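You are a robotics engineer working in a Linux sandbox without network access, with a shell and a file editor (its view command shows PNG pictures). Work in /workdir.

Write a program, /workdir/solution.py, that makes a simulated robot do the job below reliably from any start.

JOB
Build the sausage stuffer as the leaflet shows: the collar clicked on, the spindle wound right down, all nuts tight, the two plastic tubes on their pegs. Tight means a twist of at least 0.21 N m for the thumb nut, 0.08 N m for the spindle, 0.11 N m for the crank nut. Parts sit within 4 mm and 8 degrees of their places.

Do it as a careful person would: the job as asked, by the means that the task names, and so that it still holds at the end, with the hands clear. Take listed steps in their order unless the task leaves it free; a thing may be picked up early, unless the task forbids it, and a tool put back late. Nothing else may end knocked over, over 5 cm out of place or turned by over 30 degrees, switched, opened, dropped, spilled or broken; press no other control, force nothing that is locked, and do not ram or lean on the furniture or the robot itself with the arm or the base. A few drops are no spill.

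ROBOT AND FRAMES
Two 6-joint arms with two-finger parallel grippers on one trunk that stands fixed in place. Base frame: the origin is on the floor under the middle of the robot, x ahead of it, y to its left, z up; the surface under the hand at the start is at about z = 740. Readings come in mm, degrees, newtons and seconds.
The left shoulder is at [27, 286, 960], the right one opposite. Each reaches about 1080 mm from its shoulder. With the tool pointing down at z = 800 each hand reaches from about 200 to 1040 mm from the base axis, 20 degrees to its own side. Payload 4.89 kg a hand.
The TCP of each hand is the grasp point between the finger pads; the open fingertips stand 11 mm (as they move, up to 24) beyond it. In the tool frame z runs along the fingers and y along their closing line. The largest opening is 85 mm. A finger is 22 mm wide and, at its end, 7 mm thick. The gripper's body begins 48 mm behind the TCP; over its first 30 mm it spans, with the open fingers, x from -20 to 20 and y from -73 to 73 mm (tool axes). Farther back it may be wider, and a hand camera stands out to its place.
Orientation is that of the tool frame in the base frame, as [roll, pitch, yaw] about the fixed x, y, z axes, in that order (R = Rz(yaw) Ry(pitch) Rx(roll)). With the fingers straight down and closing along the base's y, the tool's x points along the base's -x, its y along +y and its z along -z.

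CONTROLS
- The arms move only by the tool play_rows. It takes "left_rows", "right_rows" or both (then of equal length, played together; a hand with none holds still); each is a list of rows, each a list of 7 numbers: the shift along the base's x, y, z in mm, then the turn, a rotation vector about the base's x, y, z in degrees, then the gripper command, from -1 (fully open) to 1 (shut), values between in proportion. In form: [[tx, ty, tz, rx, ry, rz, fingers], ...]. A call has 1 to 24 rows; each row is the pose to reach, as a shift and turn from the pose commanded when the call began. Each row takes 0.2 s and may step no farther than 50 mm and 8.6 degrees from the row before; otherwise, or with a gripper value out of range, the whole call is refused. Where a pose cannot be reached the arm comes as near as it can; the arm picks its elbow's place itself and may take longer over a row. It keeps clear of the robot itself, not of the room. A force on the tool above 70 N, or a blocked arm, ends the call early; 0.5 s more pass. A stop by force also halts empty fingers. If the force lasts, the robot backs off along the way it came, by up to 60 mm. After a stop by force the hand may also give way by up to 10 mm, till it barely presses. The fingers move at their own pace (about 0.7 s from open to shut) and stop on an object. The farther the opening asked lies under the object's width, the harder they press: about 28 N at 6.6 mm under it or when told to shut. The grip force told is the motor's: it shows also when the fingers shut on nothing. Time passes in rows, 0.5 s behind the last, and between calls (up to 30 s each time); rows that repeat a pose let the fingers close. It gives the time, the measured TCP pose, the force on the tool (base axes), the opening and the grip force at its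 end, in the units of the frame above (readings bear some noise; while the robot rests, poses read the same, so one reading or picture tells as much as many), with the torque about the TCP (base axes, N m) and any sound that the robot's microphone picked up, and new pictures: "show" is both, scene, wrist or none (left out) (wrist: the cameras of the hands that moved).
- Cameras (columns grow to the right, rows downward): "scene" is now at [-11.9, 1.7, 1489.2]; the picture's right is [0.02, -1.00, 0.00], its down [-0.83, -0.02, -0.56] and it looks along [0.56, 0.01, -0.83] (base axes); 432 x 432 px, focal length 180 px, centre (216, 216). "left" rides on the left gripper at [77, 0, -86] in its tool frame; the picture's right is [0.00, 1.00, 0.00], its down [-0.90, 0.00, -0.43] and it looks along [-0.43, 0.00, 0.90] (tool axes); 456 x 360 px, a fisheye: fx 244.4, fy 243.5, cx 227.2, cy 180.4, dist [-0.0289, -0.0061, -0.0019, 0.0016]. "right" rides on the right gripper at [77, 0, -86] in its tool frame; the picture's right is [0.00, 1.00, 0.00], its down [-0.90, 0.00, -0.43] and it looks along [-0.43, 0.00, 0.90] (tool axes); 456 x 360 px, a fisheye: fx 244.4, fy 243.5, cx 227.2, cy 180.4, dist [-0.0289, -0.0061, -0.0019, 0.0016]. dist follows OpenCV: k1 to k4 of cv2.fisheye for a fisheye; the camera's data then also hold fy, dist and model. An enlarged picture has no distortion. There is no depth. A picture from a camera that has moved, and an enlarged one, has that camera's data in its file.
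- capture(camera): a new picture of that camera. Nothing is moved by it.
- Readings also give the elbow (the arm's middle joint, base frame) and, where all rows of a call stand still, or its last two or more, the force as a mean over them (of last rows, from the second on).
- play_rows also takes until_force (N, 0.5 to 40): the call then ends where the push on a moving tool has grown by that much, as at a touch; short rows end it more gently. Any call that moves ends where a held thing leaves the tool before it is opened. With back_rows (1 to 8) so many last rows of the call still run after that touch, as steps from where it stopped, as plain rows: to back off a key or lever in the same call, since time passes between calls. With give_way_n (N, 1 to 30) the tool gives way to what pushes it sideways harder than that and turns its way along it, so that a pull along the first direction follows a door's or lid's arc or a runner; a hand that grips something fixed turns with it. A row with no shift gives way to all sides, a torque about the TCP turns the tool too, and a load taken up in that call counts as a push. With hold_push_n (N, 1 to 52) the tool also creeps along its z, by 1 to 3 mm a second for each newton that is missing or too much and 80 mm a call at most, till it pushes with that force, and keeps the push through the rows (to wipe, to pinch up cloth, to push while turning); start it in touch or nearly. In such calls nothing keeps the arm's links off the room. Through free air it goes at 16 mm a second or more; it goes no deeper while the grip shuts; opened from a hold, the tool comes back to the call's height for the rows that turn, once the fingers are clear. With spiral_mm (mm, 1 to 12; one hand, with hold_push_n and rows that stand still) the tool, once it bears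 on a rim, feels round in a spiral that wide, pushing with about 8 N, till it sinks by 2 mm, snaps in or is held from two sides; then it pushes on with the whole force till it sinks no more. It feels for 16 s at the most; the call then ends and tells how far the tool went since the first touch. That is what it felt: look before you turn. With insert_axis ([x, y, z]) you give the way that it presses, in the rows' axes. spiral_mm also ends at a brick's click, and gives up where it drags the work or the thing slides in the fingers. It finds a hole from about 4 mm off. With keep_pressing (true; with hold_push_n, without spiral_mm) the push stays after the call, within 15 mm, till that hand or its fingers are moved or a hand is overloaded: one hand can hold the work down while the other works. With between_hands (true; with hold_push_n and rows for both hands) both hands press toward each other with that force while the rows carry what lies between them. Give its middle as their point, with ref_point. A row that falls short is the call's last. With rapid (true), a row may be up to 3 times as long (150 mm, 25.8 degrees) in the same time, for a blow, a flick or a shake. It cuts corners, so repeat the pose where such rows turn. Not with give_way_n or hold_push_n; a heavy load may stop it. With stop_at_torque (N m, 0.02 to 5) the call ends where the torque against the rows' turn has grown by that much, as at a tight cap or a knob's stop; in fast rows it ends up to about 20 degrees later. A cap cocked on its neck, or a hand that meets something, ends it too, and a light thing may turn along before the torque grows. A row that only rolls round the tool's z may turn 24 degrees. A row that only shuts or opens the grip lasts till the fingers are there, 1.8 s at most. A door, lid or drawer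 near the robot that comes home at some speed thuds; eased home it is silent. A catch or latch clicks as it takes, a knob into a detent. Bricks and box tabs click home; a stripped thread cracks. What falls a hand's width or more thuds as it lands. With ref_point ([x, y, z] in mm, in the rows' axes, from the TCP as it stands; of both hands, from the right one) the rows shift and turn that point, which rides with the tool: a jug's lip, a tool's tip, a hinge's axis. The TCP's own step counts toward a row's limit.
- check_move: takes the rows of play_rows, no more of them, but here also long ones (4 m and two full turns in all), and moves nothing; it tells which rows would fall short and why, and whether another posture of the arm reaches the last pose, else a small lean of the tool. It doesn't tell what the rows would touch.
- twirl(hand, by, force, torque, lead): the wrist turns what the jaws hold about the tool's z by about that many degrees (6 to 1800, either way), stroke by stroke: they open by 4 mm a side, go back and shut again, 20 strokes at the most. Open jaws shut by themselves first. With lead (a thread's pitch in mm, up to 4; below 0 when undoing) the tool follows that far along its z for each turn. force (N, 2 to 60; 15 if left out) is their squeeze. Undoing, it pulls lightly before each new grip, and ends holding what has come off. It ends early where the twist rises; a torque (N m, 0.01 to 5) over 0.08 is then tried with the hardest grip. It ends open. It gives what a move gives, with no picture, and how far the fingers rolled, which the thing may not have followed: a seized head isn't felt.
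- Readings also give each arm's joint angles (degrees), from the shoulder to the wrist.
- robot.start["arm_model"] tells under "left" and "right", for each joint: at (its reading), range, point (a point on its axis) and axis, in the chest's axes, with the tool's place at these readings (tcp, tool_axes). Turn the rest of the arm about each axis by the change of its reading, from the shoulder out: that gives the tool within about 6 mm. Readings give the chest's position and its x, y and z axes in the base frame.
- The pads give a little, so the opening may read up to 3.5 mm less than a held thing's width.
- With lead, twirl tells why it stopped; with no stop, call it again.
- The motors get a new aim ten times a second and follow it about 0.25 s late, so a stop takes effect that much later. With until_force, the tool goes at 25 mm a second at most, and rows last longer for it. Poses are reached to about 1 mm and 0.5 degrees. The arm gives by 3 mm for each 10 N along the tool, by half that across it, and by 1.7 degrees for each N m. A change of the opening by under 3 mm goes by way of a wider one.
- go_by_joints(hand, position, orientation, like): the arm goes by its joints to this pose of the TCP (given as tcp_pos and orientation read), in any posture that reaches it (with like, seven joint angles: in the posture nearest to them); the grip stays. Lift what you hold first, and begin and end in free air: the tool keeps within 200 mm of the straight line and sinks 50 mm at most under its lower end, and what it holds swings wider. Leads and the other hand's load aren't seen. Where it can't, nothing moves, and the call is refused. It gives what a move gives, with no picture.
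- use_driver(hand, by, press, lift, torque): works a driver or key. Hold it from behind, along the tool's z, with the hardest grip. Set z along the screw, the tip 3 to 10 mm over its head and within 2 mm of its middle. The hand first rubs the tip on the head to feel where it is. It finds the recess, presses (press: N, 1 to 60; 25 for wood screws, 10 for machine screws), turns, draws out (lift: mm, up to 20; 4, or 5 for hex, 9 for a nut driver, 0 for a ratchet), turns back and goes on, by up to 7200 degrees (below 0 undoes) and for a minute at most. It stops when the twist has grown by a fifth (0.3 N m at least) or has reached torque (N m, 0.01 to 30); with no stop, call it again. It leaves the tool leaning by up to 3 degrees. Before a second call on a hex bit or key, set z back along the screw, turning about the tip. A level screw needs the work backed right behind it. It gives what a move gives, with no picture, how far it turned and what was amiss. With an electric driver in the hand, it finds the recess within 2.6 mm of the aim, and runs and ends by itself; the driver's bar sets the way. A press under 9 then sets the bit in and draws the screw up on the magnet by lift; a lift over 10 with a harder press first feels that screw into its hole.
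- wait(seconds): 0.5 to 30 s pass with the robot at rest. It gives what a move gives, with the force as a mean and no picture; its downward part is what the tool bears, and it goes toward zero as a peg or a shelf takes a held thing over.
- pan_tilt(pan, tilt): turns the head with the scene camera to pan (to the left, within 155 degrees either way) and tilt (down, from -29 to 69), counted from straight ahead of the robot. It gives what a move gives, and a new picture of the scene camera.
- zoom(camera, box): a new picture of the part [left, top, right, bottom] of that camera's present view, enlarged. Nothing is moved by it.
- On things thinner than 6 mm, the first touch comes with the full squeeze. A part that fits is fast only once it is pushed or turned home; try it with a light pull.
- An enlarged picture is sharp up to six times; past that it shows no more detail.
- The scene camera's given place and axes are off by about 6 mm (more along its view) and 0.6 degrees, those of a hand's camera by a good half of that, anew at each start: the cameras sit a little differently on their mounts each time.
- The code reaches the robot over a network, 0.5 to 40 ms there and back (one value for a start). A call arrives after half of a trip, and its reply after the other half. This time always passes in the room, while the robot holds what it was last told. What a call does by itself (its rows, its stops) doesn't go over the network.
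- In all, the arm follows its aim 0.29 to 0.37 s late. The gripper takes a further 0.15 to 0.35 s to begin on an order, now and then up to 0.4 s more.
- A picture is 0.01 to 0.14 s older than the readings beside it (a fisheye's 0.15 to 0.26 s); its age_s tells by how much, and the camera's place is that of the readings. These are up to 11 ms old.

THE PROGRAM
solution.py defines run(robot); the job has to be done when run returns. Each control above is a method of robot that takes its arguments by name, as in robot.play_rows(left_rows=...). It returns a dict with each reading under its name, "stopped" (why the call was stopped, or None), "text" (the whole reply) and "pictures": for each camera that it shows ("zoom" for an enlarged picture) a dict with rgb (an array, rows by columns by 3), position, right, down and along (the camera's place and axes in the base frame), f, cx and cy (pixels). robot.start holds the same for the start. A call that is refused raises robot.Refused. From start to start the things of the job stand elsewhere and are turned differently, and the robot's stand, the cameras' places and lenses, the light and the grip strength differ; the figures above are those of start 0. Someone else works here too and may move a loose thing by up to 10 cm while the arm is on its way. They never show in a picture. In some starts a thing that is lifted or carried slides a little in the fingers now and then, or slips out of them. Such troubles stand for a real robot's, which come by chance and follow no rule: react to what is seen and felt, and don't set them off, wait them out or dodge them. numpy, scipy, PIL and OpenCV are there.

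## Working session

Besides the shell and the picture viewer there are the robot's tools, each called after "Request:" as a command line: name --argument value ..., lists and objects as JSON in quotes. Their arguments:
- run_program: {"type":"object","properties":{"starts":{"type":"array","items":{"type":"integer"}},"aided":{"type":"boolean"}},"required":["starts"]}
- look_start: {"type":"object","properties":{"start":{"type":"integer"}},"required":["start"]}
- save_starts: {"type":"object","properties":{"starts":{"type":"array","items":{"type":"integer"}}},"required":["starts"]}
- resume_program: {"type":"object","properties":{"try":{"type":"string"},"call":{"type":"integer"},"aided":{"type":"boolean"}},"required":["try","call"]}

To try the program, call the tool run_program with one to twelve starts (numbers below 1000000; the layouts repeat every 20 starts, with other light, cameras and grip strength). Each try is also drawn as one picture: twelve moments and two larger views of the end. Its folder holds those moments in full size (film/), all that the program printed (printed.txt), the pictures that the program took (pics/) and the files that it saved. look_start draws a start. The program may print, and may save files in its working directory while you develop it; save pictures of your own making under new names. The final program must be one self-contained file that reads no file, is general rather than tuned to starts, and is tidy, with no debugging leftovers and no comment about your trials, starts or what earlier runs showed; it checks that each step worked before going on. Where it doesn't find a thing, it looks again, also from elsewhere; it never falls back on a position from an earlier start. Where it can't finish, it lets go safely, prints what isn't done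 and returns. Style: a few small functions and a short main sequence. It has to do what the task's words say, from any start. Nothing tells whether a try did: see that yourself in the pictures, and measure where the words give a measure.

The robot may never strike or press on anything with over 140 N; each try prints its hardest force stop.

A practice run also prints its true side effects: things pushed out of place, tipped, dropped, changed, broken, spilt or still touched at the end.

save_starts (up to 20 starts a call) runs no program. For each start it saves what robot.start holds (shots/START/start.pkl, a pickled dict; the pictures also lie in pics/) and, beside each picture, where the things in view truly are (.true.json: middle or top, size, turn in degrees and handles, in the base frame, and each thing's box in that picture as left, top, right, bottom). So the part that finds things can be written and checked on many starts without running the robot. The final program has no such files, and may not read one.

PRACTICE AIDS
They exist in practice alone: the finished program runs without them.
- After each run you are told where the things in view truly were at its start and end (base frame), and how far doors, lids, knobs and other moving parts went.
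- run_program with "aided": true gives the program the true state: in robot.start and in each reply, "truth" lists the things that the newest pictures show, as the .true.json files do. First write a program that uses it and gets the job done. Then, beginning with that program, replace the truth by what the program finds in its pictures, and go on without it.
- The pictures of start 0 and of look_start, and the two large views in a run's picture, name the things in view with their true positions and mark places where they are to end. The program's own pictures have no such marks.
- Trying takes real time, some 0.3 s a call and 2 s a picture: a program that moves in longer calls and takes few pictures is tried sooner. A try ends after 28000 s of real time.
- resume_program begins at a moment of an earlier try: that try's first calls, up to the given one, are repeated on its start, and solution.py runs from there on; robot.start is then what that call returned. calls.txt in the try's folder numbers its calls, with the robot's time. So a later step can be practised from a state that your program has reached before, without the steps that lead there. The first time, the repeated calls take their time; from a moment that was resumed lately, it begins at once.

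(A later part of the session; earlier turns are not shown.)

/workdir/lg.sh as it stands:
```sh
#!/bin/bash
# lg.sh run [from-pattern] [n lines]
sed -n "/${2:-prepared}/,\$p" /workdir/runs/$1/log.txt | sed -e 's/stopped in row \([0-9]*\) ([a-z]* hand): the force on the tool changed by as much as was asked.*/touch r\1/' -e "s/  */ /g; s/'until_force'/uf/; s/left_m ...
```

```bash
cd /workdir; ./lg.sh 022_start1 "^ *276 " 150 250 | grep -v "^ *[0-9]* [0-9.]* >" | grep -v "check left" | sed -n 1,75p | cut -c1-260
```

```text
 290 464.9 24r [ 0.7 -16.9 79.6 -0.9 -11.8 -163.4] l -> [ 664.1 -153.2 942. ] F [ 0.5 -0.8 0.6] w 40.5 0.0 
 291 467.1 4r [ 0. -0.1 0.4 -0.1 -0.2 -1.5] l -> [ 663. -153.1 942.8] F [ 1.4 -0.2 0.7] w 40.5 0.0 
 294 474.4 20r [ 13.6 18.9 -0.4 0.3 0.1 104.9] l -> [ 676.3 -135.5 942.4] F [ 0.1 -0.5 1.4] w 40.5 0.1 
 295 474.4 fit#82 measure PLATE sup 0.58 moved [-0.2 2.2 -0.4 -0. 0.1 -1.4] at [ 662.2 -136.4 775.9] tilt 0.1
 295 474.4 fit#83 measure PLATE sup 0.36 moved [-0.7 1.4 0.7 -1.7 0.2 -0.3] at [ 661.7 -137.2 781. ] tilt 1.7
 295 474.4 fit#84 measure PLATE sup 0.32 moved [-0.2 0.9 -1.4 -0.5 -2.1 1. ] at [ 662.2 -137.7 782.9] tilt 2.2
 295 474.4 fit#85 measure PLATE sup 0.33 moved [ 0.2 1.2 -8. 2.2 -0.7 -3.8] at [ 662.6 -137.4 786.8] tilt 2.3
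 295 474.4 done seal plate [-0.1 2.2 -0.4] tilt 0.1 104s cpu 130
 295 474.4 ===== 6 collar
 297 482.8 19r [-200.6 231.8 -52. -8.9 -13.4 -100.4] l -> [477.1 97.7 891. ] F [-0.7 -0.1 -0.6] w 40.5 0.0 
 300 489.9 18r [-10.7 -13. -0.6 -0.1 0.1 90.3] l -> [465.3 83.9 889.5] F [ 0.1 -0.6 0.1] w 40.5 0.1 
 301 489.9 fit#86 measure COLLAR sup 0.76 moved [-0.5 0.3 -1.7 2.1 0.4 -1.2] at [476.4 85.7 746.7] tilt 1.7
 303 497.1 15r [ 11.1 3.7 -78.4 8.4 20.2 -62.1] l -> [476.3 87.9 811.3] F [-0.3 0. 0. ] w 40.5 0.0 
 303 497.1 grip cost 0.0 lean 2 open 41 back 35 room 12 left
 304 497.1 fit#87 take COLLAR sup 0.91 moved [-0.1 0. -0. -0. -0.1 0. ] at [476.3 85.7 746.6] tilt 1.7
 304 497.1 fit#88 take COLLAR sup 0.76 moved [ 0.1 0.1 -0.1 0.1 -0.6 -0.1] at [476.5 85.8 746.6] tilt 1.7
 305 501.6 8r [ -0.1 -1.3 -35.2 0.1 -0.6 0.2] l {uf: 4.0} -> [476.4 86.4 776.5] F [ 0.6 -0.6 0.2] w 40.5 0.0 
 306 503.7 2r [0. 0. 0. 0. 0. 0.] l -> [476.3 86.5 776.5] F [-1. 0.6 -0.4] w 26.4 22.6 
 307 506.1 4r [ 0. 0. 30. 0. 0. 0.] l -> [476.9 86.7 806.6] F [-0.4 -0.7 -0.1] w 26.4 22.7 
 308 506.1 fit#89 check_load COLLAR sup 0.72 moved [-0.1 0.3 0. -0.4 -0.3 0. ] at [477.4 86.2 776.6] tilt 1.7
 310 513.5 17r [ 185.6 -225.5 92.2 1.2 1.2 13.4] l -> [ 661.4 -138.5 898.3] F [-0.1 0.3 -0.2] w 26.4 22.7 
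 311 513.5 fit#90 check_host PISTON sup 0.54 moved [-0.1 1.8 0. 0. -0. 0. ] at [ 662.4 -136.7 760.1] tilt 0.2
 312 513.5 fit#91 check_load COLLAR sup 0.71 moved [-0.3 -0.2 0.3 -0.1 -0.1 -0. ] at [ 661.4 -138.5 868.1] tilt 0.2
 313 518.0 2r [ 0.9 1.8 -12.3 0. 0. 0. ] l -> [ 661.5 -137.3 886. ] F [0.2 0. 0.3] w 26.4 22.7 
 314 519.6 1r [0.8 0.6 0. 0. 0. 0. ] l -> [ 663.5 -136.9 886.3] F [-0.9 0.7 -0.3] w 26.4 22.1 
 315 521.2 1r [-1.2 0.2 -0.3 0. 0. 0. ] l -> [ 662.8 -136.6 886.3] F [ 0.8 0.4 -0.6] w 26.4 22.3 
 315 521.2 place [ 662.3 -136.7 794.3] final lean 0 misfit 0.5 0.2
 316 524.0 7r [ 0. 0. -9.3 0. 0. 0. ] l {uf: 4.0} -> [ 662.5 -136.5 876.2] F [ 0.2 -0.8 -0.1] w 26.1 22.3 
 317 527.2 9r [ 0. 0. -41.7 0. 0. 0. ] l {uf: 4.0} -> [ 662.2 -136.5 834.7] F [ 0.2 -0.2 -0.6] w 26.1 27.3 
 318 529.4 4r [ 0. 0. -5.2 0. 0. 0. ] l {uf: 4.0} -> [ 661.9 -136.7 829.6] F [ 0.2 -0.8 0.3] w 26.1 26.8 
 318 529.4 fed to 5.1
 319 531.5 2r [0. 0. 0. 0. 0. 0.] l -> [ 661.9 -136.7 829.8] F [ 0.2 -0.2 -0.5] w 33.8 0.1 
 320 533.3 2r [ 0.1 0. 14. 0. 0. 0. ] l -> [ 663. -136.8 843.8] F [0.1 0.4 0.4] w 33.8 0.2 
 321 535.5 2r [0. 0. 0. 0. 0. 0.] l -> [ 663. -136.9 843.7] F [ 0. 0.8 -0.6] w 19.5 0.1 
 322 538.1 5r [ 0. 0. -12. 0. 0. 0.] l {uf: 4.0} -> [ 661.8 -136.8 833.9] F [-0.1 0. -0.6] w 19.5 0.0 STOP touch r5
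 323 541.9 12r [0. 0. 0. 0. 0. 0.] l {push: 15, } -> [ 662.6 -137.2 833.3] F [-2.6 1.3 15. ] w 19.5 1.5 
 324 546.2 12r [0. 0. 0. 0. 0. 0.] l {push: 30, } -> [ 663.9 -137.6 833. ] F [-5.7 5.2 33.7] w 19.2 2.5 
 325 549.9 12r [0. 0. 0. 0. 0. 0.] l {push: 45, } -> [ 664.5 -137.8 832.7] F [-5.8 4.3 46.2] w 19.9 5.0 
 326 552.1 3r [-0.1 0.3 35. 0. 0. 0. ] l -> [ 661.2 -136.7 837.3] F [0.4 0. 0.4] w 22.1 0.0 STOP stopped in row 3 (left hand): the held thing left the tool; the commanded pose is now the measured one stopped in row 3 (left hand): the held thing left 
 328 557.5 15r [22.6 6.6 97.6 -1.6 -8.4 59.9] l -> [ 683.8 -130.5 935. ] F [ 0.1 -0.3 0. ] w 40.5 0.1 
 331 565.5 22r [ -26.4 -28.2 -0.1 -0.1 -0.4 -119.9] l -> [ 658.2 -158.9 934.9] F [ 0.9 0.3 -1.1] w 40.5 0.0 
 332 565.5 fit#92 measure COLLAR sup 0.71 moved [ 1.2 -0.4 -2.4 2.1 -0.3 0.3] at [ 663.6 -137.2 791.9] tilt 2.1
 332 565.5 fit#93 measure COLLAR sup 0.71 moved [ 0.8 -0.8 -4.1 1.3 1.8 2.3] at [ 663.1 -137.5 794.2] tilt 2.2
 332 565.5 fit#94 measure COLLAR sup 0.71 moved [ 0.8 -0.8 -5.2 1.4 1.7 2.3] at [ 663.1 -137.5 794.1] tilt 2.2
 332 565.5 fit#95 measure COLLAR sup 0.71 moved [ 0.8 -0.8 -8.2 1.4 1.8 2.8] at [ 663.1 -137.5 794.2] tilt 2.3
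 334 580.5 24r [-189.5 653.2 169.1 6.4 4.9 89.5] l -> [ 467.7 495. 1102.8] F [-0.3 -0.1 0.7] w 40.5 0.0 
 335 583.0 5r [-68.7 25.7 -14.7 0.6 0.9 12.8] l -> [ 399.8 521.4 1089.1] F [-1. -0.2 0.3] w 40.5 0.1 
 335 583.0 TROUBLE approach there is no room to grip it
 337 596.7 24r [ 290.1 -635.1 -147. 1.4 -7.6 17.1] l -> [ 689. -116.3 942.8] F [-0.3 0.4 -0.4] w 40.5 0.0 
 338 598.8 4r [ -6.1 -16.3 -7.2 -0.2 -0.2 0.3] l -> [ 683.5 -131.7 935.3] F [ 0.3 -0.6 -0.8] w 40.5 0.1 
 341 606.6 22r [ -26.1 -27. -0.4 0.1 -0.3 -119.7] l -> [ 657.6 -158.2 935.7] F [-0.3 0.1 -0.1] w 40.5 0.0 
 342 606.6 fit#96 measure COLLAR sup 0.68 moved [ 1.3 -0.1 -2.2 2.9 0.1 0.1] at [ 663.6 -136.9 792.2] tilt 2.9
 342 606.6 fit#97 measure COLLAR sup 0.71 moved [ 1. -0.6 -4.1 1.8 1.7 1.6] at [ 663.3 -137.4 794.2] tilt 2.5
 342 606.6 fit#98 measure COLLAR sup 0.70 moved [ 1. -0.7 -5.1 1.7 1.7 1.2] at [ 663.3 -137.4 794.2] tilt 2.4
 342 606.6 fit#99 measure COLLAR sup 0.71 moved [ 1. -0.8 -8.2 1.2 2. 1.8] at [ 663.3 -137.6 794.1] tilt 2.4
 344 619.4 24r [-189. 652.4 168.3 6.5 4.9 89.4] l -> [ 468.1 492.8 1101.9] F [-0.2 -0.3 -0.8] w 40.5 0.1 
 345 621.8 5r [-68.6 25.8 -14.7 0.6 0.9 12.8] l -> [ 400. 519.9 1087.9] F [0.2 0.1 0.1] w 40.5 0.1 
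 345 621.8 TROUBLE approach there is no room to grip it
 347 635.8 24r [ 289.8 -633.7 -145.8 1.3 -7.9 17.3] l -> [ 688.2 -114.1 940.5] F [ 0.4 -0.2 -0.3] w 40.5 0.1 
 348 638.0 4r [ -6. -16.2 -7.1 -0.2 -0.2 0.3] l -> [ 684. -129.4 934. ] F [-0.1 0. 0.5] w 40.5 0.1 
 351 645.9 22r [ -26.7 -29.3 0.9 -0.3 0.1 -119.9] l -> [ 656.6 -158.5 936.2] F [-0.8 0. 0.4] w 40.5 0.2 
 352 645.9 fit#100 measure COLLAR sup 0.69 moved [ 1.8 -0.4 -2.2 1.8 -1. 1.4] at [ 664.1 -137.2 792.1] tilt 2.1
 352 645.9 fit#101 measure COLLAR sup 0.68 moved [ 1.3 -0.8 -4. 1.3 1.6 1.7] at [ 663.6 -137.5 794.4] tilt 2.0
 352 645.9 fit#102 measure COLLAR sup 0.70 moved [ 1.2 -0.9 -5.1 1. 1.9 2.3] at [ 663.5 -137.6 794.2] tilt 2.2
 352 645.9 fit#103 measure COLLAR sup 0.70 moved [ 1.2 -0.9 -8.1 1.1 2. 1.8] at [ 663.5 -137.6 794.2] tilt 2.3
 354 661.3 24r [-188. 652.6 168. 6.8 4.5 89.5] l -> [ 469.7 491.4 1105. ] F [-0.5 0.9 0.4] w 40.5 0.1 
 355 663.7 5r [-68.6 25.9 -14.9 0.6 0.8 12.8] l -> [ 400.6 519.3 1090.1] F [-0.1 -0.6 0.1] w 40.5 0.2 
 355 663.7 TROUBLE approach there is no room to grip it
 355 663.7 FAILED collar [ 1.2 -0.9 -0.1] tilt 2.2 189s cpu 41
 355 663.7 ===== 7 spacer
 357 676.4 16r [ 338.5 191.1 -102.2 10.6 -20.5 54. ] r -> [ 738.2 -329.4 986. ] F [ 0.2 0.2 -0.4] w 85.4 0.1 
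 360 683.2 18r [ -7.8 50.8 0.2 -0. 0.2 -90. ] r -> [ 730.8 -278.4 986.9] F [-0.3 -0.1 0.2] w 85.4 0.0 
 361 683.2 fit#104 measure SPACER sup 0.78 moved [ 0.4 -0. -1.3 0.1 -0.1 0.1] at [ 760.4 -299.6 746.8] tilt 0.0
 363 690.0 11r [ 29.5 -21.3 -84. 6.5 20.9 35.4] r -> [ 759.8 -300.1 902.5] F [-0.2 -0.4 0.8] w 30.0 0.0 
 363 690.0 grip cost 0.0 lean 0 open 30 back 35 room 12 right
```

View /workdir/v/leaf0.png

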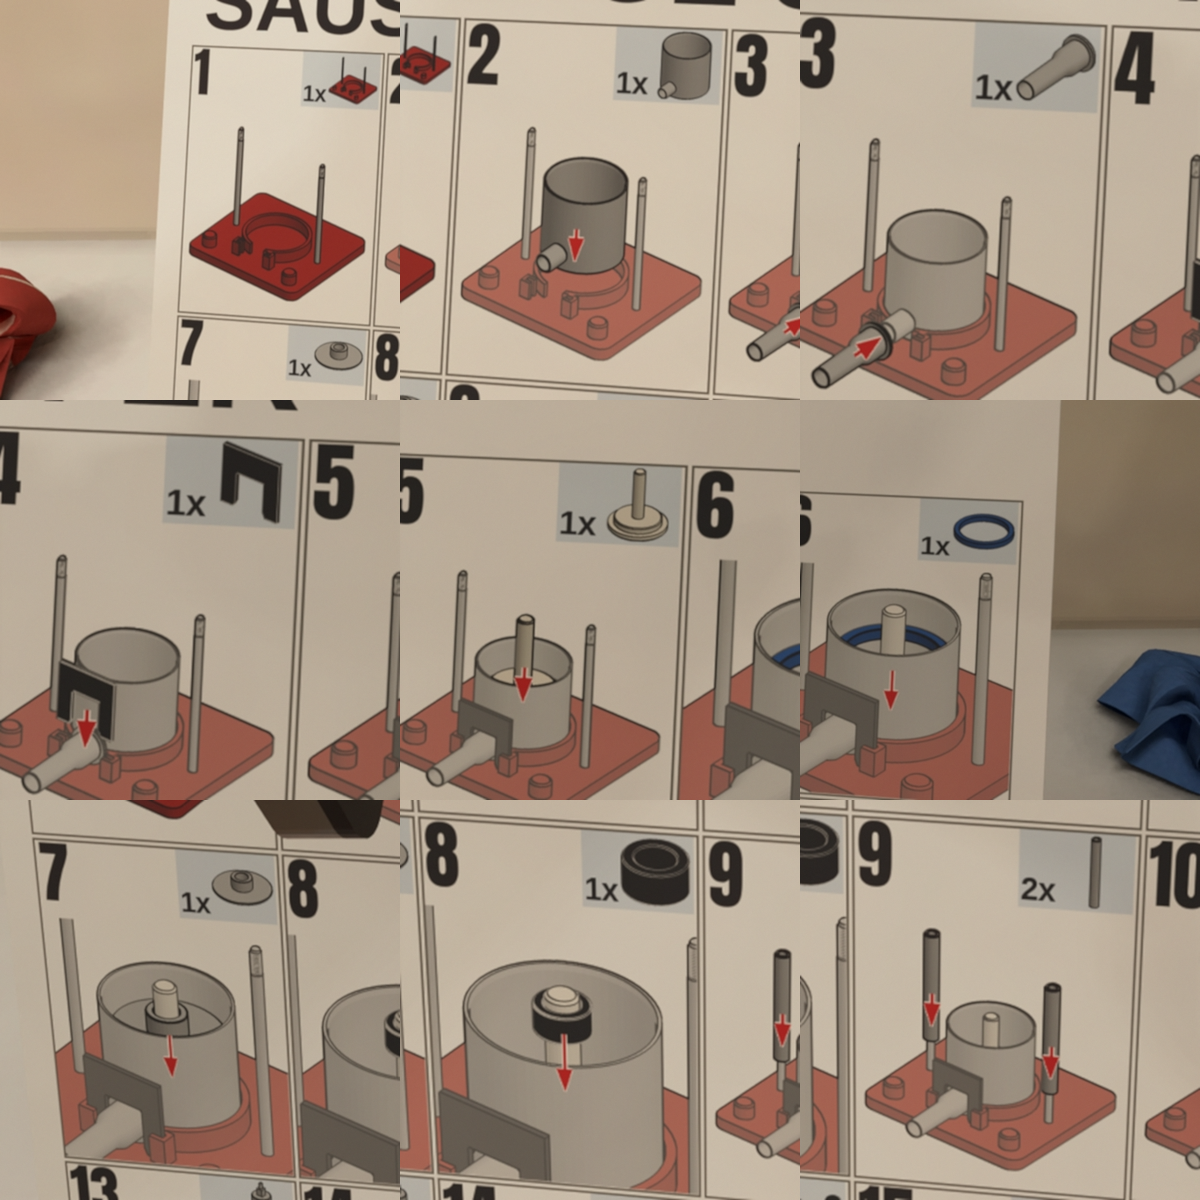

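```bash
cd /workdir; grep -i -n "sound\|click\|thud" runs/0*/log.txt runs/0*/printed.txt runs/0*/calls.txt | grep -v "> click" | cut -c1-300 | head; sed -n '/^ *323 /p;/^ *325 /p' runs/022_start1/log.txt; ls runs/022_start1; ls runs/022_start1/film
```

```text
runs/021_start2/log.txt:342: 313  568.3     19r [-171.3 -212.6  -70.7   -3.1   -3.1   93.5] l  -> [419.1  55.8 916.4] F [ 0.1  0.7 -0.7] w 70.3 0.0  left_mean force: [0.06, 0.07, -0.13] right_mean force: [0.18, -0.15, 0.02] heard: thud
runs/022_start14/log.txt:626: 301  554.9     4r [ 0.  0. 30.  0.  0.  0.] l  -> [ 361.1  232.9 1559.8] F [0.4 0.1 0.3] w 57.1 0.0  left hand out of reach, approached as far as the arm can: row 1 (row 1: joint 3 at its end (1 is at the shoulder); short by 7.0 mm and 0.0 degrees) heard: thud, thud
runs/022_start15/log.txt:798: 573 1235.8     1r [ 0.5  0.7 -1.1  0.   0.   0. ] r  -> [568.7 -63.8 945.6] F [-0.2 -0.4 -1. ] w 30.0 32.8  heard: thud
runs/022_start9/log.txt:100: 105  189.3     10r [  -8.  -149.9  -21.7   -0.2   -0.2   -5.6] l  -> [427.    7.8 851.3] F [-0.9 -0.9  0.2] w 10.7 0.1 STOP stopped in row 8 (left hand): the held thing left the tool; the commanded pose is now the measured one heard: thud stopped in row 8 (left hand): th
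 323  541.9     12r [0. 0. 0. 0. 0. 0.] l {'hold_push_n': 15, 'insert_axis': [-0.0, -0.0, -1.0]} -> [ 662.6 -137.2  833.3] F [-2.6  1.3 15. ] w 19.5 1.5  left_mean force: [-2.9, 2.21, 14.31] right_mean force: [0.03, -0.24, 0.04]
 325  549.9     12r [0. 0. 0. 0. 0. 0.] l {'hold_push_n': 45, 'insert_axis': [-0.0, -0.0, -1.0]} -> [ 664.5 -137.8  832.7] F [-5.8  4.3 46.2] w 19.9 5.0  left_mean force: [-4.63, 4.56, 43.87] right_mean force: [-0.1, 0.06, 0.1]
calls.txt
film
film.png
fits.pkl
log.txt
pics
printed.txt
snaps.pkl
solution.py
00_0s.png
01_44s.png
02_131s.png
03_208s.png
04_332s.png
05_509s.png
06_779s.png
07_964s.png
08_1219s.png
09_1547s.png
10_1923s.png
11_2392s.png
```

```bash
cd /workdir; ./lg.sh 022_start1 "===== 12" 200 200 | grep -v "^ *[0-9]* [0-9.]* >" | grep -E "twirl|push|done|fed|place|check|=====|touch" | cut -c1-250 | sed -n 1,64p
```

```text
 518 1027.5 ===== 12 thumb nut
 531 1058.0 fit#154 check_load THUMB_NUT sup 0.63 moved [ 0.4 0. -0.1 0.1 0. -0. ] at [ 451.2 -381.5 770.2] tilt 2.1
 534 1065.6 fit#155 check_host BASE sup 0.48 moved [-0.4 0.4 -0. 0. -0. -0.1] at [ 664.1 -136.3 739.3] tilt 0.0
 535 1065.6 fit#156 check_load THUMB_NUT sup 0.60 moved [ 0.1 0. 0.1 -0.4 0.3 0. ] at [663. -62.3 929.5] tilt 0.2
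 537 1071.7 place [660.8 -62.9 895.2] final lean 0 misfit 0.4 0.2
 539 1076.5 3r [ 0. 0. -4.1 0. 0. 0. ] r {uf: 4.0} -> [660.4 -63. 931.9] F [0.6 0.2 0.9] w 29.6 27.1 STOP touch r3
 539 1076.5 fed to 8.3
 540 1080.0 10r [ 0. 0. 0. 0.9 -0.3 -178.1] r {push: 3} -> [660.8 -62.8 928. ] F [-1.1 1. 2.2] w 29.6 26.8 
 541 1086.1 17r [ 0. 0. 0. -0.3 0. 35.5] r {push: 3, 'stop_at_torque': 0.05} -> [660.4 -63. 926.7] F [ 0.9 0.1 -0.7] w 28.7 24.4 
 545 1156.1 twirl r {'by': 900, 'force': 15, 'lead': 1, 'torque': 0.32} -> [660.5 -63.1 926.4] F [0.1 1.5 0.3] w 42.8 0.1  fingers rolled: 890.0 strokes: 6
 546 1219.3 twirl r {'by': 900, 'force': 15, 'lead': 1, 'torque': 0.32} -> [660.7 -62.8 924.3] F [-0.5 -0.5 0.4] w 43.8 0.0  fingers rolled: 900.0 strokes: 6
 548 1245.8 twirl r {'by': 900, 'force': 15, 'lead': 1, 'torque': 0.32} -> [660.6 -62.7 924.4] F [-0.4 -0.1 -0.1] w 43.8 0.1 STOP the twist at the wrist rose to the torque asked for  fingers rolled: 8
 555 1259.3 done thumb nut [ 0.3 -0.2 -0. ] tilt 1.7 232s cpu 4
 555 1259.3 ===== 13 thumb nut
 568 1288.6 fit#164 check_load THUMB_NUT sup 0.60 moved [ 0. 0.1 0.1 -0.1 -0.2 -0. ] at [ 446.3 -306.6 769. ] tilt 1.8
 571 1295.1 fit#165 check_host BASE sup 0.55 moved [-1.1 -0.5 0. -0. 0. -0.1] at [ 663.3 -137.2 739.3] tilt 0.0
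 572 1295.1 fit#166 check_load THUMB_NUT sup 0.62 moved [ 0.3 -0.1 0.2 -0.4 0.8 0. ] at [ 666.5 -210.1 927.9] tilt 1.1
 575 1302.5 place [ 668.1 -210.7 895.2] final lean 1 misfit 0.4 0.1
 577 1307.5 3r [ 0. 0. -4.3 0. 0. 0. ] r {uf: 4.0} -> [ 666.6 -210.5 932.5] F [-0.6 -3.9 -0.7] w 30.0 25.4 STOP touch r3
 577 1307.5 fed to 7.8
 578 1310.7 9r [ 0. 0. 0. -1.6 2.3 169.6] r {push: 3} -> [ 666.9 -210.3 929.2] F [-0.2 -2.6 0.3] w 29.1 23.7 
 579 1317.0 17r [ 0. 0. 0. -0.2 0.6 35.3] r {push: 3, 'stop_at_torque': 0.05} -> [ 667. -211. 927.2] F [-1.4 -1.9 3.1] w 28.6 27.0 
 583 1386.8 twirl r {'by': 900, 'force': 15, 'lead': 1, 'torque': 0.32} -> [ 667.8 -210.8 925.4] F [0.7 0.4 0.3] w 42.5 0.1  fingers rolled: 890.0 strokes: 6
 585 1468.5 twirl r {'by': 900, 'force': 15, 'lead': 1, 'torque': 0.32} -> [ 668. -210.4 923.7] F [ 0.5 -1. -0.8] w 42.5 0.1  fingers rolled: 900.0 strokes: 6
 587 1524.2 twirl r {'by': 900, 'force': 15, 'lead': 1, 'torque': 0.32} -> [ 667.8 -210.9 923.8] F [0.2 0.5 0.4] w 44.1 0.0 STOP the twist at the wrist rose to the torque asked for  fingers rolled: 82
 594 1537.8 done thumb nut [-0.3 -0.2 0.3] tilt 1.9 278s cpu 54
 594 1537.8 ===== 14 spindle
 607 1569.1 fit#175 check_load SPINDLE sup 0.35 moved [-0.2 0.2 -0.1 -0.2 -0.4 -0.9] at [ 664.3 -533.6 778.1] tilt 0.4
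 607 1569.1 fit#176 check_load SPINDLE sup 0.17 moved [ 0.6 -0.2 0.7 0.4 0.7 -0.1] at [ 682.5 -531.1 780.7] tilt 9.4
 607 1569.1 fit#177 check_load SPINDLE sup 0.20 moved [ 0.3 0.2 -1. -0.1 1.3 0.1] at [ 667.8 -533. 780.9] tilt 1.4
 607 1569.1 fit#178 check_load SPINDLE sup 0.20 moved [ 4.4 -1. -0.4 0.6 1.4 -1.5] at [ 649. -537.1 781.6] tilt 11.5
 607 1569.1 fit#179 check_load SPINDLE sup 0.20 moved [-0.6 -0.3 -0.2 0.6 -0.6 -0.6] at [ 683.7 -531. 776.6] tilt 10.6
 607 1569.1 fit#180 check_load SPINDLE sup 0.31 moved [ 2.7 0. -0.1 0.2 0.3 -0.1] at [ 665.4 -533.5 775.1] tilt 0.6
 607 1569.1 fit#181 check_load SPINDLE sup 0.26 moved [-2.4 -0.1 0.7 0.2 -1.8 -0.1] at [ 655.6 -535.2 775.6] tilt 8.2
 607 1569.1 fit#182 check_load SPINDLE sup 0.22 moved [ 1.9 0.8 -0.4 -0.5 0.1 -0.6] at [ 681.1 -530.4 771.7] tilt 9.9
 607 1569.1 fit#183 check_load SPINDLE sup 0.30 moved [ 1.2 0.2 -1.1 0.2 0.8 -1.1] at [ 666.9 -533.1 771.1] tilt 1.0
 607 1569.1 fit#184 check_load SPINDLE sup 0.26 moved [-3.1 -0. 0.7 0.1 -0.7 -1.1] at [ 656.3 -535. 770.5] tilt 9.3
 607 1569.1 fit#185 check_load SPINDLE sup 0.24 moved [ 0.5 0.7 -0.7 -0.3 -0.6 -0.5] at [ 678.5 -530.8 782.1] tilt 10.6
 607 1569.1 fit#186 check_load SPINDLE sup 0.35 moved [ 0.8 0.2 -0.6 -0.1 -0.6 -0.5] at [ 663.4 -533.7 780.5] tilt 0.7
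 607 1569.1 fit#187 check_load SPINDLE sup 0.24 moved [ 1.8 -0.9 -0.3 0.4 0.6 -1.2] at [ 647.6 -537.2 781.6] tilt 10.7
 607 1569.1 fit#188 check_load SPINDLE sup 0.31 moved [ 2.2 0.8 0.5 -0.3 1.1 -0.8] at [ 676.8 -531. 775.8] tilt 8.9
 607 1569.1 fit#189 check_load SPINDLE sup 0.39 moved [-1. 0.1 -1.2 -0.1 -0.9 -1. ] at [ 665.1 -533.5 776.2] tilt 0.9
 607 1569.1 fit#190 check_load SPINDLE sup 0.23 moved [ 1.8 -1. 0.2 0.2 2. -2.1] at [ 647.5 -537.3 776. ] tilt 12.0
 607 1569.1 fit#191 check_load SPINDLE sup 0.25 moved [ 0.6 0.8 -0.9 -0.3 0.5 -0.6] at [ 678.3 -530.7 772.3] tilt 9.5
 607 1569.1 fit#192 check_load SPINDLE sup 0.24 moved [-2.8 0.1 -1.4 -0.1 -1.9 0.1] at [ 666.9 -533.3 771.3] tilt 1.9
 607 1569.1 fit#193 check_load SPINDLE sup 0.17 moved [ 2.7 -0.9 -0.6 0.5 -0.1 -0.8] at [ 646.7 -537.4 771.9] tilt 9.9
 607 1569.1 fit#194 check_load SPINDLE sup 0.33 moved [ 3.6 0.4 -0.8 -0. 1.7 -0.7] at [ 671.5 -532.2 782.2] tilt 8.3
 607 1569.1 fit#195 check_load SPINDLE sup 0.38 moved [-3.6 0.2 0.2 -0. -1.6 -0.7] at [ 663.7 -533.6 779.8] tilt 1.7
 607 1569.1 fit#196 check_load SPINDLE sup 0.26 moved [ 1.2 -0.6 -0.4 0.3 1.8 -0.2] at [ 644.2 -537.4 781.6] tilt 11.9
 607 1569.1 fit#197 check_load SPINDLE sup 0.28 moved [ 0.9 0.6 -0.4 -0.2 1.3 -1. ] at [ 674.2 -531.6 776.8] tilt 8.7
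 607 1569.1 fit#198 check_load SPINDLE sup 0.28 moved [-5.2 0.1 -0.8 0.1 -3.9 -0.7] at [ 665.3 -533.5 775.8] tilt 4.0
 607 1569.1 fit#199 check_load SPINDLE sup 0.21 moved [ 1.7 -0.6 -0. 0.2 -0.1 -0.6] at [ 643.7 -537.5 776.2] tilt 9.9
 607 1569.1 fit#200 check_load SPINDLE sup 0.23 moved [ 0.3 0.7 0.2 -0.2 -0.3 -0.7] at [ 674.8 -531.4 771.2] tilt 10.3
 607 1569.1 fit#201 check_load SPINDLE sup 0.25 moved [-2.9 0.2 0.2 -0. -1.8 0.1] at [ 663.1 -533.7 769.8] tilt 1.8
 607 1569.1 fit#202 check_load SPINDLE sup 0.20 moved [ 0.8 -0.7 -0.6 0.3 1.2 -0.6] at [ 644.5 -537.5 771.8] tilt 11.3
 610 1578.6 fit#203 check_host BRIDGE sup 0.65 moved [-0.3 0.1 -0. 0. -0. -0.1] at [ 664.4 -137. 881. ] tilt 0.4
 611 1578.6 fit#204 check_load SPINDLE sup 0.38 moved [-0.2 -0.2 -0.6 0.2 -0.3 -1. ] at [ 664.6 -135.6 917.6] tilt 0.4
 611 1578.6 fit#205 check_load SPINDLE sup 0.18 moved [ 0.7 -0.6 -0.3 0.3 0.6 -0. ] at [ 682.8 -135.3 920.6] tilt 9.5
 611 1578.6 fit#206 check_load SPINDLE sup 0.22 moved [ 0.6 -0.7 -0.3 0.5 1.1 -0.6] at [ 667.9 -135.9 919.2] tilt 1.1
 611 1578.6 fit#207 check_load SPINDLE sup 0.32 moved [-2.3 -0.9 0.9 0.6 -3.9 -0.9] at [ 655.7 -136.6 919.3] tilt 6.0
 611 1578.6 fit#208 check_load SPINDLE sup 0.25 moved [ 1.3 -0.4 -1.1 0.3 -0.9 -0.4] at [ 682.2 -135.1 916.3] tilt 10.9
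 611 1578.6 fit#209 check_load SPINDLE sup 0.34 moved [ 2.5 -0.4 0.1 0.2 0.7 -0.6] at [ 666. -135.6 913.9] tilt 0.7
 611 1578.6 fit#210 check_load SPINDLE sup 0.25 moved [ 0.2 -0.5 0.5 0.4 0.9 -0.4] at [ 653.1 -136.3 914.7] tilt 10.8
 611 1578.6 fit#211 check_load SPINDLE sup 0.28 moved [ 1.7 -0.4 -0.2 0.1 0.5 0.7] at [ 681.8 -135.1 910.5] tilt 9.6
```

```bash
cd /workdir; ./lg.sh 022_start1 "^ *61[2-9] " 900 330 | grep -v "^ *[0-9]* [0-9.]* >" | grep -E "twirl|push|done|fed|place|=====|touch|measure|TROUB|FAIL|grip cost" | cut -c1-230 | sed -n 1,70p; grep twirl runs/022_start1/log.txt | grep -o "fingers rolled.*" | cut -c1-100 | tr '\n' ';'
```

```text
 614 1588.5 place [ 664.7 -137.1 852.9] final lean 1 misfit 0.5 0.3
 615 1590.7 4r [ 0. 0. -4.7 0. 0. 0. ] r {uf: 4.0} -> [ 665. -136.9 987.7] F [-0.9 0.2 -3.2] w 29.0 24.1 STOP touch r4
 615 1590.7 fed to 48.5
 616 1593.8 9r [ 0. 0. 0. 2.8 1. 177.6] r {push: 3} -> [ 666.5 -136.9 989.7] F [ 0.4 -0.6 2.6] w 29.0 23.4 
 617 1599.0 17r [ 0. 0. 0. 0.7 0.4 35.4] r {push: 3, 'stop_at_torque': 0.05} -> [ 666. -136.5 979.6] F [ 0.1 -0.1 1.9] w 29.0 22.7 
 623 1646.6 twirl r {'by': 360, 'force': 15, 'lead': 4, 'torque': 0.2} -> [ 664.9 -137. 968.8] F [-0.3 -0.6 0.3] w 44.0 0.0  fingers rolled: 360.0 strokes: 4
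 625 1679.2 twirl r {'by': 360, 'force': 15, 'lead': 4, 'torque': 0.2} -> [ 665. -137. 957.2] F [-0.5 0. 0.2] w 44.0 0.0  fingers rolled: 360.0 strokes: 4
 626 1710.2 twirl r {'by': 360, 'force': 15, 'lead': 4, 'torque': 0.2} -> [ 664.8 -137. 946.1] F [ 0.1 -0.2 0.5] w 43.8 0.0  fingers rolled: 360.0 strokes: 4
 632 1733.2 twirl r {'by': 360, 'force': 15, 'lead': 4, 'torque': 0.2} -> [ 664.7 -137. 943.7] F [0.6 0.6 0. ] w 44.3 0.0 STOP the twist at the wrist rose to the torque asked for  fingers rolled: 30.0 strokes: 2
 639 1746.1 fit#232 measure SPINDLE sup 0.41 moved [ 0.9 -0.6 -0.2 -0.7 -0.9 -29.4] at [ 665.6 -137.7 852.7] tilt 1.1
 639 1746.1 fit#233 measure SPINDLE sup 0.40 moved [ 0.8 -0.5 -4.1 -0.7 -0.8 -27.9] at [ 665.5 -137.6 852.8] tilt 1.1
 639 1746.1 fit#234 measure SPINDLE sup 0.22 moved [ 0.7 -2.3 2.9 -1.5 -0.3 -25.9] at [ 665.5 -139.4 863.9] tilt 1.5
 639 1746.1 fit#235 measure SPINDLE sup 0.14 moved [ 1.1 -0.7 -0.5 0.9 -0.6 -8.5] at [ 665.9 -137.8 899. ] tilt 1.1
 639 1746.1 fit#236 measure SPINDLE sup 0.39 moved [ -2.3 -0.3 -0.1 0.5 2. -28.4] at [ 666.3 -136.4 852.1] tilt 1.2
 639 1746.1 done spindle [ 0.8 -0.6 -0.2] tilt 1.1 208s cpu 11
 639 1746.1 ===== 15 crank
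 645 1761.5 fit#237 measure CRANK sup 0.64 moved [-0.5 -0.4 -0.5 -0.4 1.2 0.3] at [ 842.1 -556.5 739.7] tilt 0.6
 647 1769.5 grip cost 0.0 lean 1 open 41 back 35 room 12 right
 661 1798.1 place [ 665. -136.9 927.9] final lean 0 misfit 0.6 0.2
 663 1802.6 1r [ 0. 0. -4.9 0. 0. 0. ] r {uf: 4.0} -> [ 664.6 -136.6 963.9] F [ 1.2 -2.2 -2.8] w 26.5 27.8 STOP touch r1
 664 1822.1 2r [0. 0. 0. 0. 0. 0.] r {push: 9, , 'spiral_mm': 4} -> [ 664.1 -137.4 954.5] F [3.3 6.8 6.3] w 26.5 27.6  the right tool went since the first touch: [-0.6, -0.8, -0.7]
 665 1824.2 2r [ 0. 0. -1.6 0. 0. 0. ] r {uf: 4.0} -> [ 664.3 -137.4 954.5] F [ 2. 4.2 -0.4] w 26.5 27.1 STOP touch r2
 665 1824.2 fed to -0.9
 666 1826.8 6r [0. 0. 0. 0. 0. 0.] r {push: 10, } -> [ 664.3 -137.5 954.5] F [2.5 6.2 9.6] w 26.5 27.2 
 674 1843.4 fit#243 measure CRANK sup 0.23 moved [-0.5 -0.4 2.3 3. -0.3 -1.6] at [ 664.5 -137.3 930.2] tilt 3.1
 674 1843.4 fit#244 measure CRANK sup 0.26 moved [-0.9 -0.7 -1.1 1. 1.6 -2.9] at [ 664.2 -137.6 930.8] tilt 1.9
 674 1843.4 fit#245 measure CRANK sup 0.24 moved [-0.8 -1.2 -4.8 -1. 1.4 -2.6] at [ 664.2 -138.1 931.1] tilt 1.7
 674 1843.4 fit#246 measure CRANK sup 0.60 moved [ 0.6 -0.1 -0.6 1.4 1.4 -0.6] at [ 665.4 -136.8 930.2] tilt 9.5
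 676 1853.5 grip cost 2.0 lean 10 open 38 back 35 room 12 right
 680 1862.4 4r [ 0. 0. -4.8 0. 0. 0. ] r {uf: 4.0} -> [ 648.9 -159.7 951.9] F [-0.3 0.8 0.9] w 24.2 24.5 STOP touch r3
 680 1862.4 fed to 2.3
 681 1865.0 6r [0. 0. 0. 0. 0. 0.] r {push: 10, } -> [ 649.1 -159.9 951.7] F [-5.3 -1. 10.5] w 24.2 24.0 
 689 1880.0 fit#249 measure CRANK sup 0.25 moved [-0.6 -0.4 2.2 2.5 1.8 -2.5] at [ 664.4 -137.3 930.2] tilt 3.1
 689 1880.0 fit#250 measure CRANK sup 0.28 moved [-0.7 -0.8 -1.3 1.2 1.8 -3.1] at [ 664.3 -137.7 930.6] tilt 2.1
 689 1880.0 fit#251 measure CRANK sup 0.26 moved [-0.7 -1.1 -5.1 -0.4 1.7 -2.9] at [ 664.3 -138.1 930.8] tilt 1.7
 689 1880.0 fit#252 measure CRANK sup 0.60 moved [ 1.1 -0.2 -1.4 1.9 0.2 -0.3] at [ 665.7 -136.9 930.1] tilt 9.2
 691 1887.8 grip cost 2.0 lean 9 open 38 back 35 room 12 right
 695 1897.4 4r [ 0. 0. -4.6 0. 0. 0. ] r {uf: 4.0} -> [ 647.8 -159.8 953.2] F [ 0.7 -0.4 1.1] w 24.3 28.1 STOP touch r3
 695 1897.4 fed to 2.1
 696 1900.0 6r [0. 0. 0. 0. 0. 0.] r {push: 10, } -> [ 647.9 -160. 953. ] F [-1.5 -1.1 8.9] w 24.3 28.0 
 704 1915.4 fit#255 measure CRANK sup 0.21 moved [-0.9 -0. 2.3 4.2 0.6 -0.9] at [ 664.1 -136.9 930.2] tilt 4.2
 704 1915.4 fit#256 measure CRANK sup 0.25 moved [-1.1 -0.7 -1.1 0.5 1.7 -2.7] at [ 663.9 -137.6 930.8] tilt 1.8
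 704 1915.4 fit#257 measure CRANK sup 0.22 moved [-0.8 -1.1 -4.4 -1.3 0.6 -2. ] at [ 664.2 -138. 931.5] tilt 1.4
 704 1915.4 fit#258 measure CRANK sup 0.55 moved [-0.4 0.4 -0.2 8.9 9.4 -0.3] at [ 665. -136.7 931. ] tilt 9.6
 706 1923.2 grip cost 2.0 lean 10 open 38 back 35 room 12 right
 710 1931.6 4r [ 0. 0. -4.9 0. 0. 0. ] r {uf: 4.0} -> [ 649.5 -159.1 953.1] F [-1. 0.6 0.3] w 24.3 23.7 STOP touch r3
 710 1931.6 fed to 2.4
 711 1934.2 6r [0. 0. 0. 0. 0. 0.] r {push: 10, } -> [ 649.4 -159.1 952.9] F [-1.7 -1.3 10.3] w 24.3 22.6 
 713 1938.8 FAILED crank [0. 0. 0.] tilt 0.0 193s cpu 10
 713 1938.8 ===== 16 crank nut
 719 1949.3 fit#261 measure CRANK sup 0.26 moved [-0.8 -0.6 2.7 2.2 2.2 -3.2] at [ 664.2 -137.5 930.7] tilt 3.1
 719 1949.3 fit#262 measure CRANK sup 0.26 moved [-0.8 -0.7 -1.2 1.3 2. -2.9] at [ 664.2 -137.7 930.8] tilt 2.4
 719 1949.3 fit#263 measure CRANK sup 0.26 moved [-1. -1.1 -4.8 0.2 3. -2.8] at [ 664. -138. 931.1] tilt 3.0
 719 1949.3 fit#264 measure CRANK sup 0.58 moved [ 0.6 0.4 -1.5 2.1 1.2 0.4] at [ 665.6 -137. 930.3] tilt 9.2
 721 1957.2 grip cost 0.0 lean 9 open 41 back 35 room 8 right
 736 1986.9 place [ 540.6 -424.7 747.3] ASIDE 12 lean 0 misfit 0.4 0.2
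 738 1991.3 3r [ 0. 0. -3.3 0. 0. 0. ] r {uf: 4.0} -> [ 540.7 -424.1 773.5] F [ 0.4 -0.1 -0.1] w 26.6 22.8 STOP touch r3
 738 1991.3 fed to 0.0
 746 2007.1 fit#269 measure CRANK_NUT sup 0.69 moved [-1.5 0.2 -1.1 3. 4.5 -0.7] at [ 460.6 -481.8 739.8] tilt 1.5
 748 2012.5 grip cost 1.5 lean 1 open 40 back 35 room 12 right
 763 2040.7 place [ 665. -136.9 939.4] final lean 0 misfit 1.1 0.2
 764 2043.4 fed to 7.8
 765 2047.0 11r [ 0. 0. 0. -1.3 -1.7 -152.4] r {push: 3} -> [ 665.1 -136.8 984.4] F [-1.7 0.1 7.7] w 25.4 23.1 
 766 2052.5 17r [ 0. 0. 0. 0.2 0.5 35. ] r {push: 3, 'stop_at_torque': 0.05} -> [ 664.8 -136.8 977.8] F [0. 0.2 3. ] w 25.4 23.0 
 769 2119.5 twirl r {'by': 900, 'force': 15, 'lead': 1, 'torque': 0.17} -> [ 664.7 -136.9 975.3] F [-0.2 0.3 -0.1] w 39.0 0.0  fingers rolled: 890.0 strokes: 6
 771 2184.5 twirl r {'by': 900, 'force': 15, 'lead': 1, 'torque': 0.17} -> [ 664.7 -137.2 972.1] F [ 0.7 -0.8 0.3] w 39.0 0.0  fingers rolled: 900.0 strokes: 6
 773 2222.3 twirl r {'by': 900, 'force': 15, 'lead': 1, 'torque': 0.17} -> [ 665.2 -136.8 971.8] F [0. 1.3 0.3] w 39.0 0.1 STOP the twist at the wrist rose to the torque asked for  fingers rolled: 235.0 strokes: 4
 780 2236.0 fit#275 measure CRANK_NUT sup 0.65 moved [-0.4 0. 0.8 0.9 0.3 0. ] at [ 664.7 -136.9 940.2] tilt 1.0
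 780 2236.0 fit#276 measure CRANK_NUT sup 0.65 moved [-0.4 0. -3.2 0.9 0.3 -0.6] at [ 664.7 -136.9 940.2] tilt 1.0
 780 2236.0 fit#277 measure CRANK_NUT sup 0.65 moved [-0.4 0. -6.2 0.9 0.4 -0.3] at [ 664.7 -136.9 940.2] tilt 1.0
fingers rolled: 890.0 strokes: 6;fingers rolled: 900.0 strokes: 6;fingers rolled: 82.0 strokes: 3;fingers rolled: 890.0 strokes: 6;fingers rolled: 900.0 strokes: 6;fingers rolled: 82.0 strokes: 3;fingers rolled: 360.0 strokes: 4;fingers rolled: 360.0 strokes: 4;fingers rolled: 360.0 strokes: 4;fingers rolled: 30.0 strokes: 2;fingers rolled: 890.0 strokes: 6;fingers rolled: 900.0 strokes: 6;fingers rolled: 235.0 strokes: 4;
```

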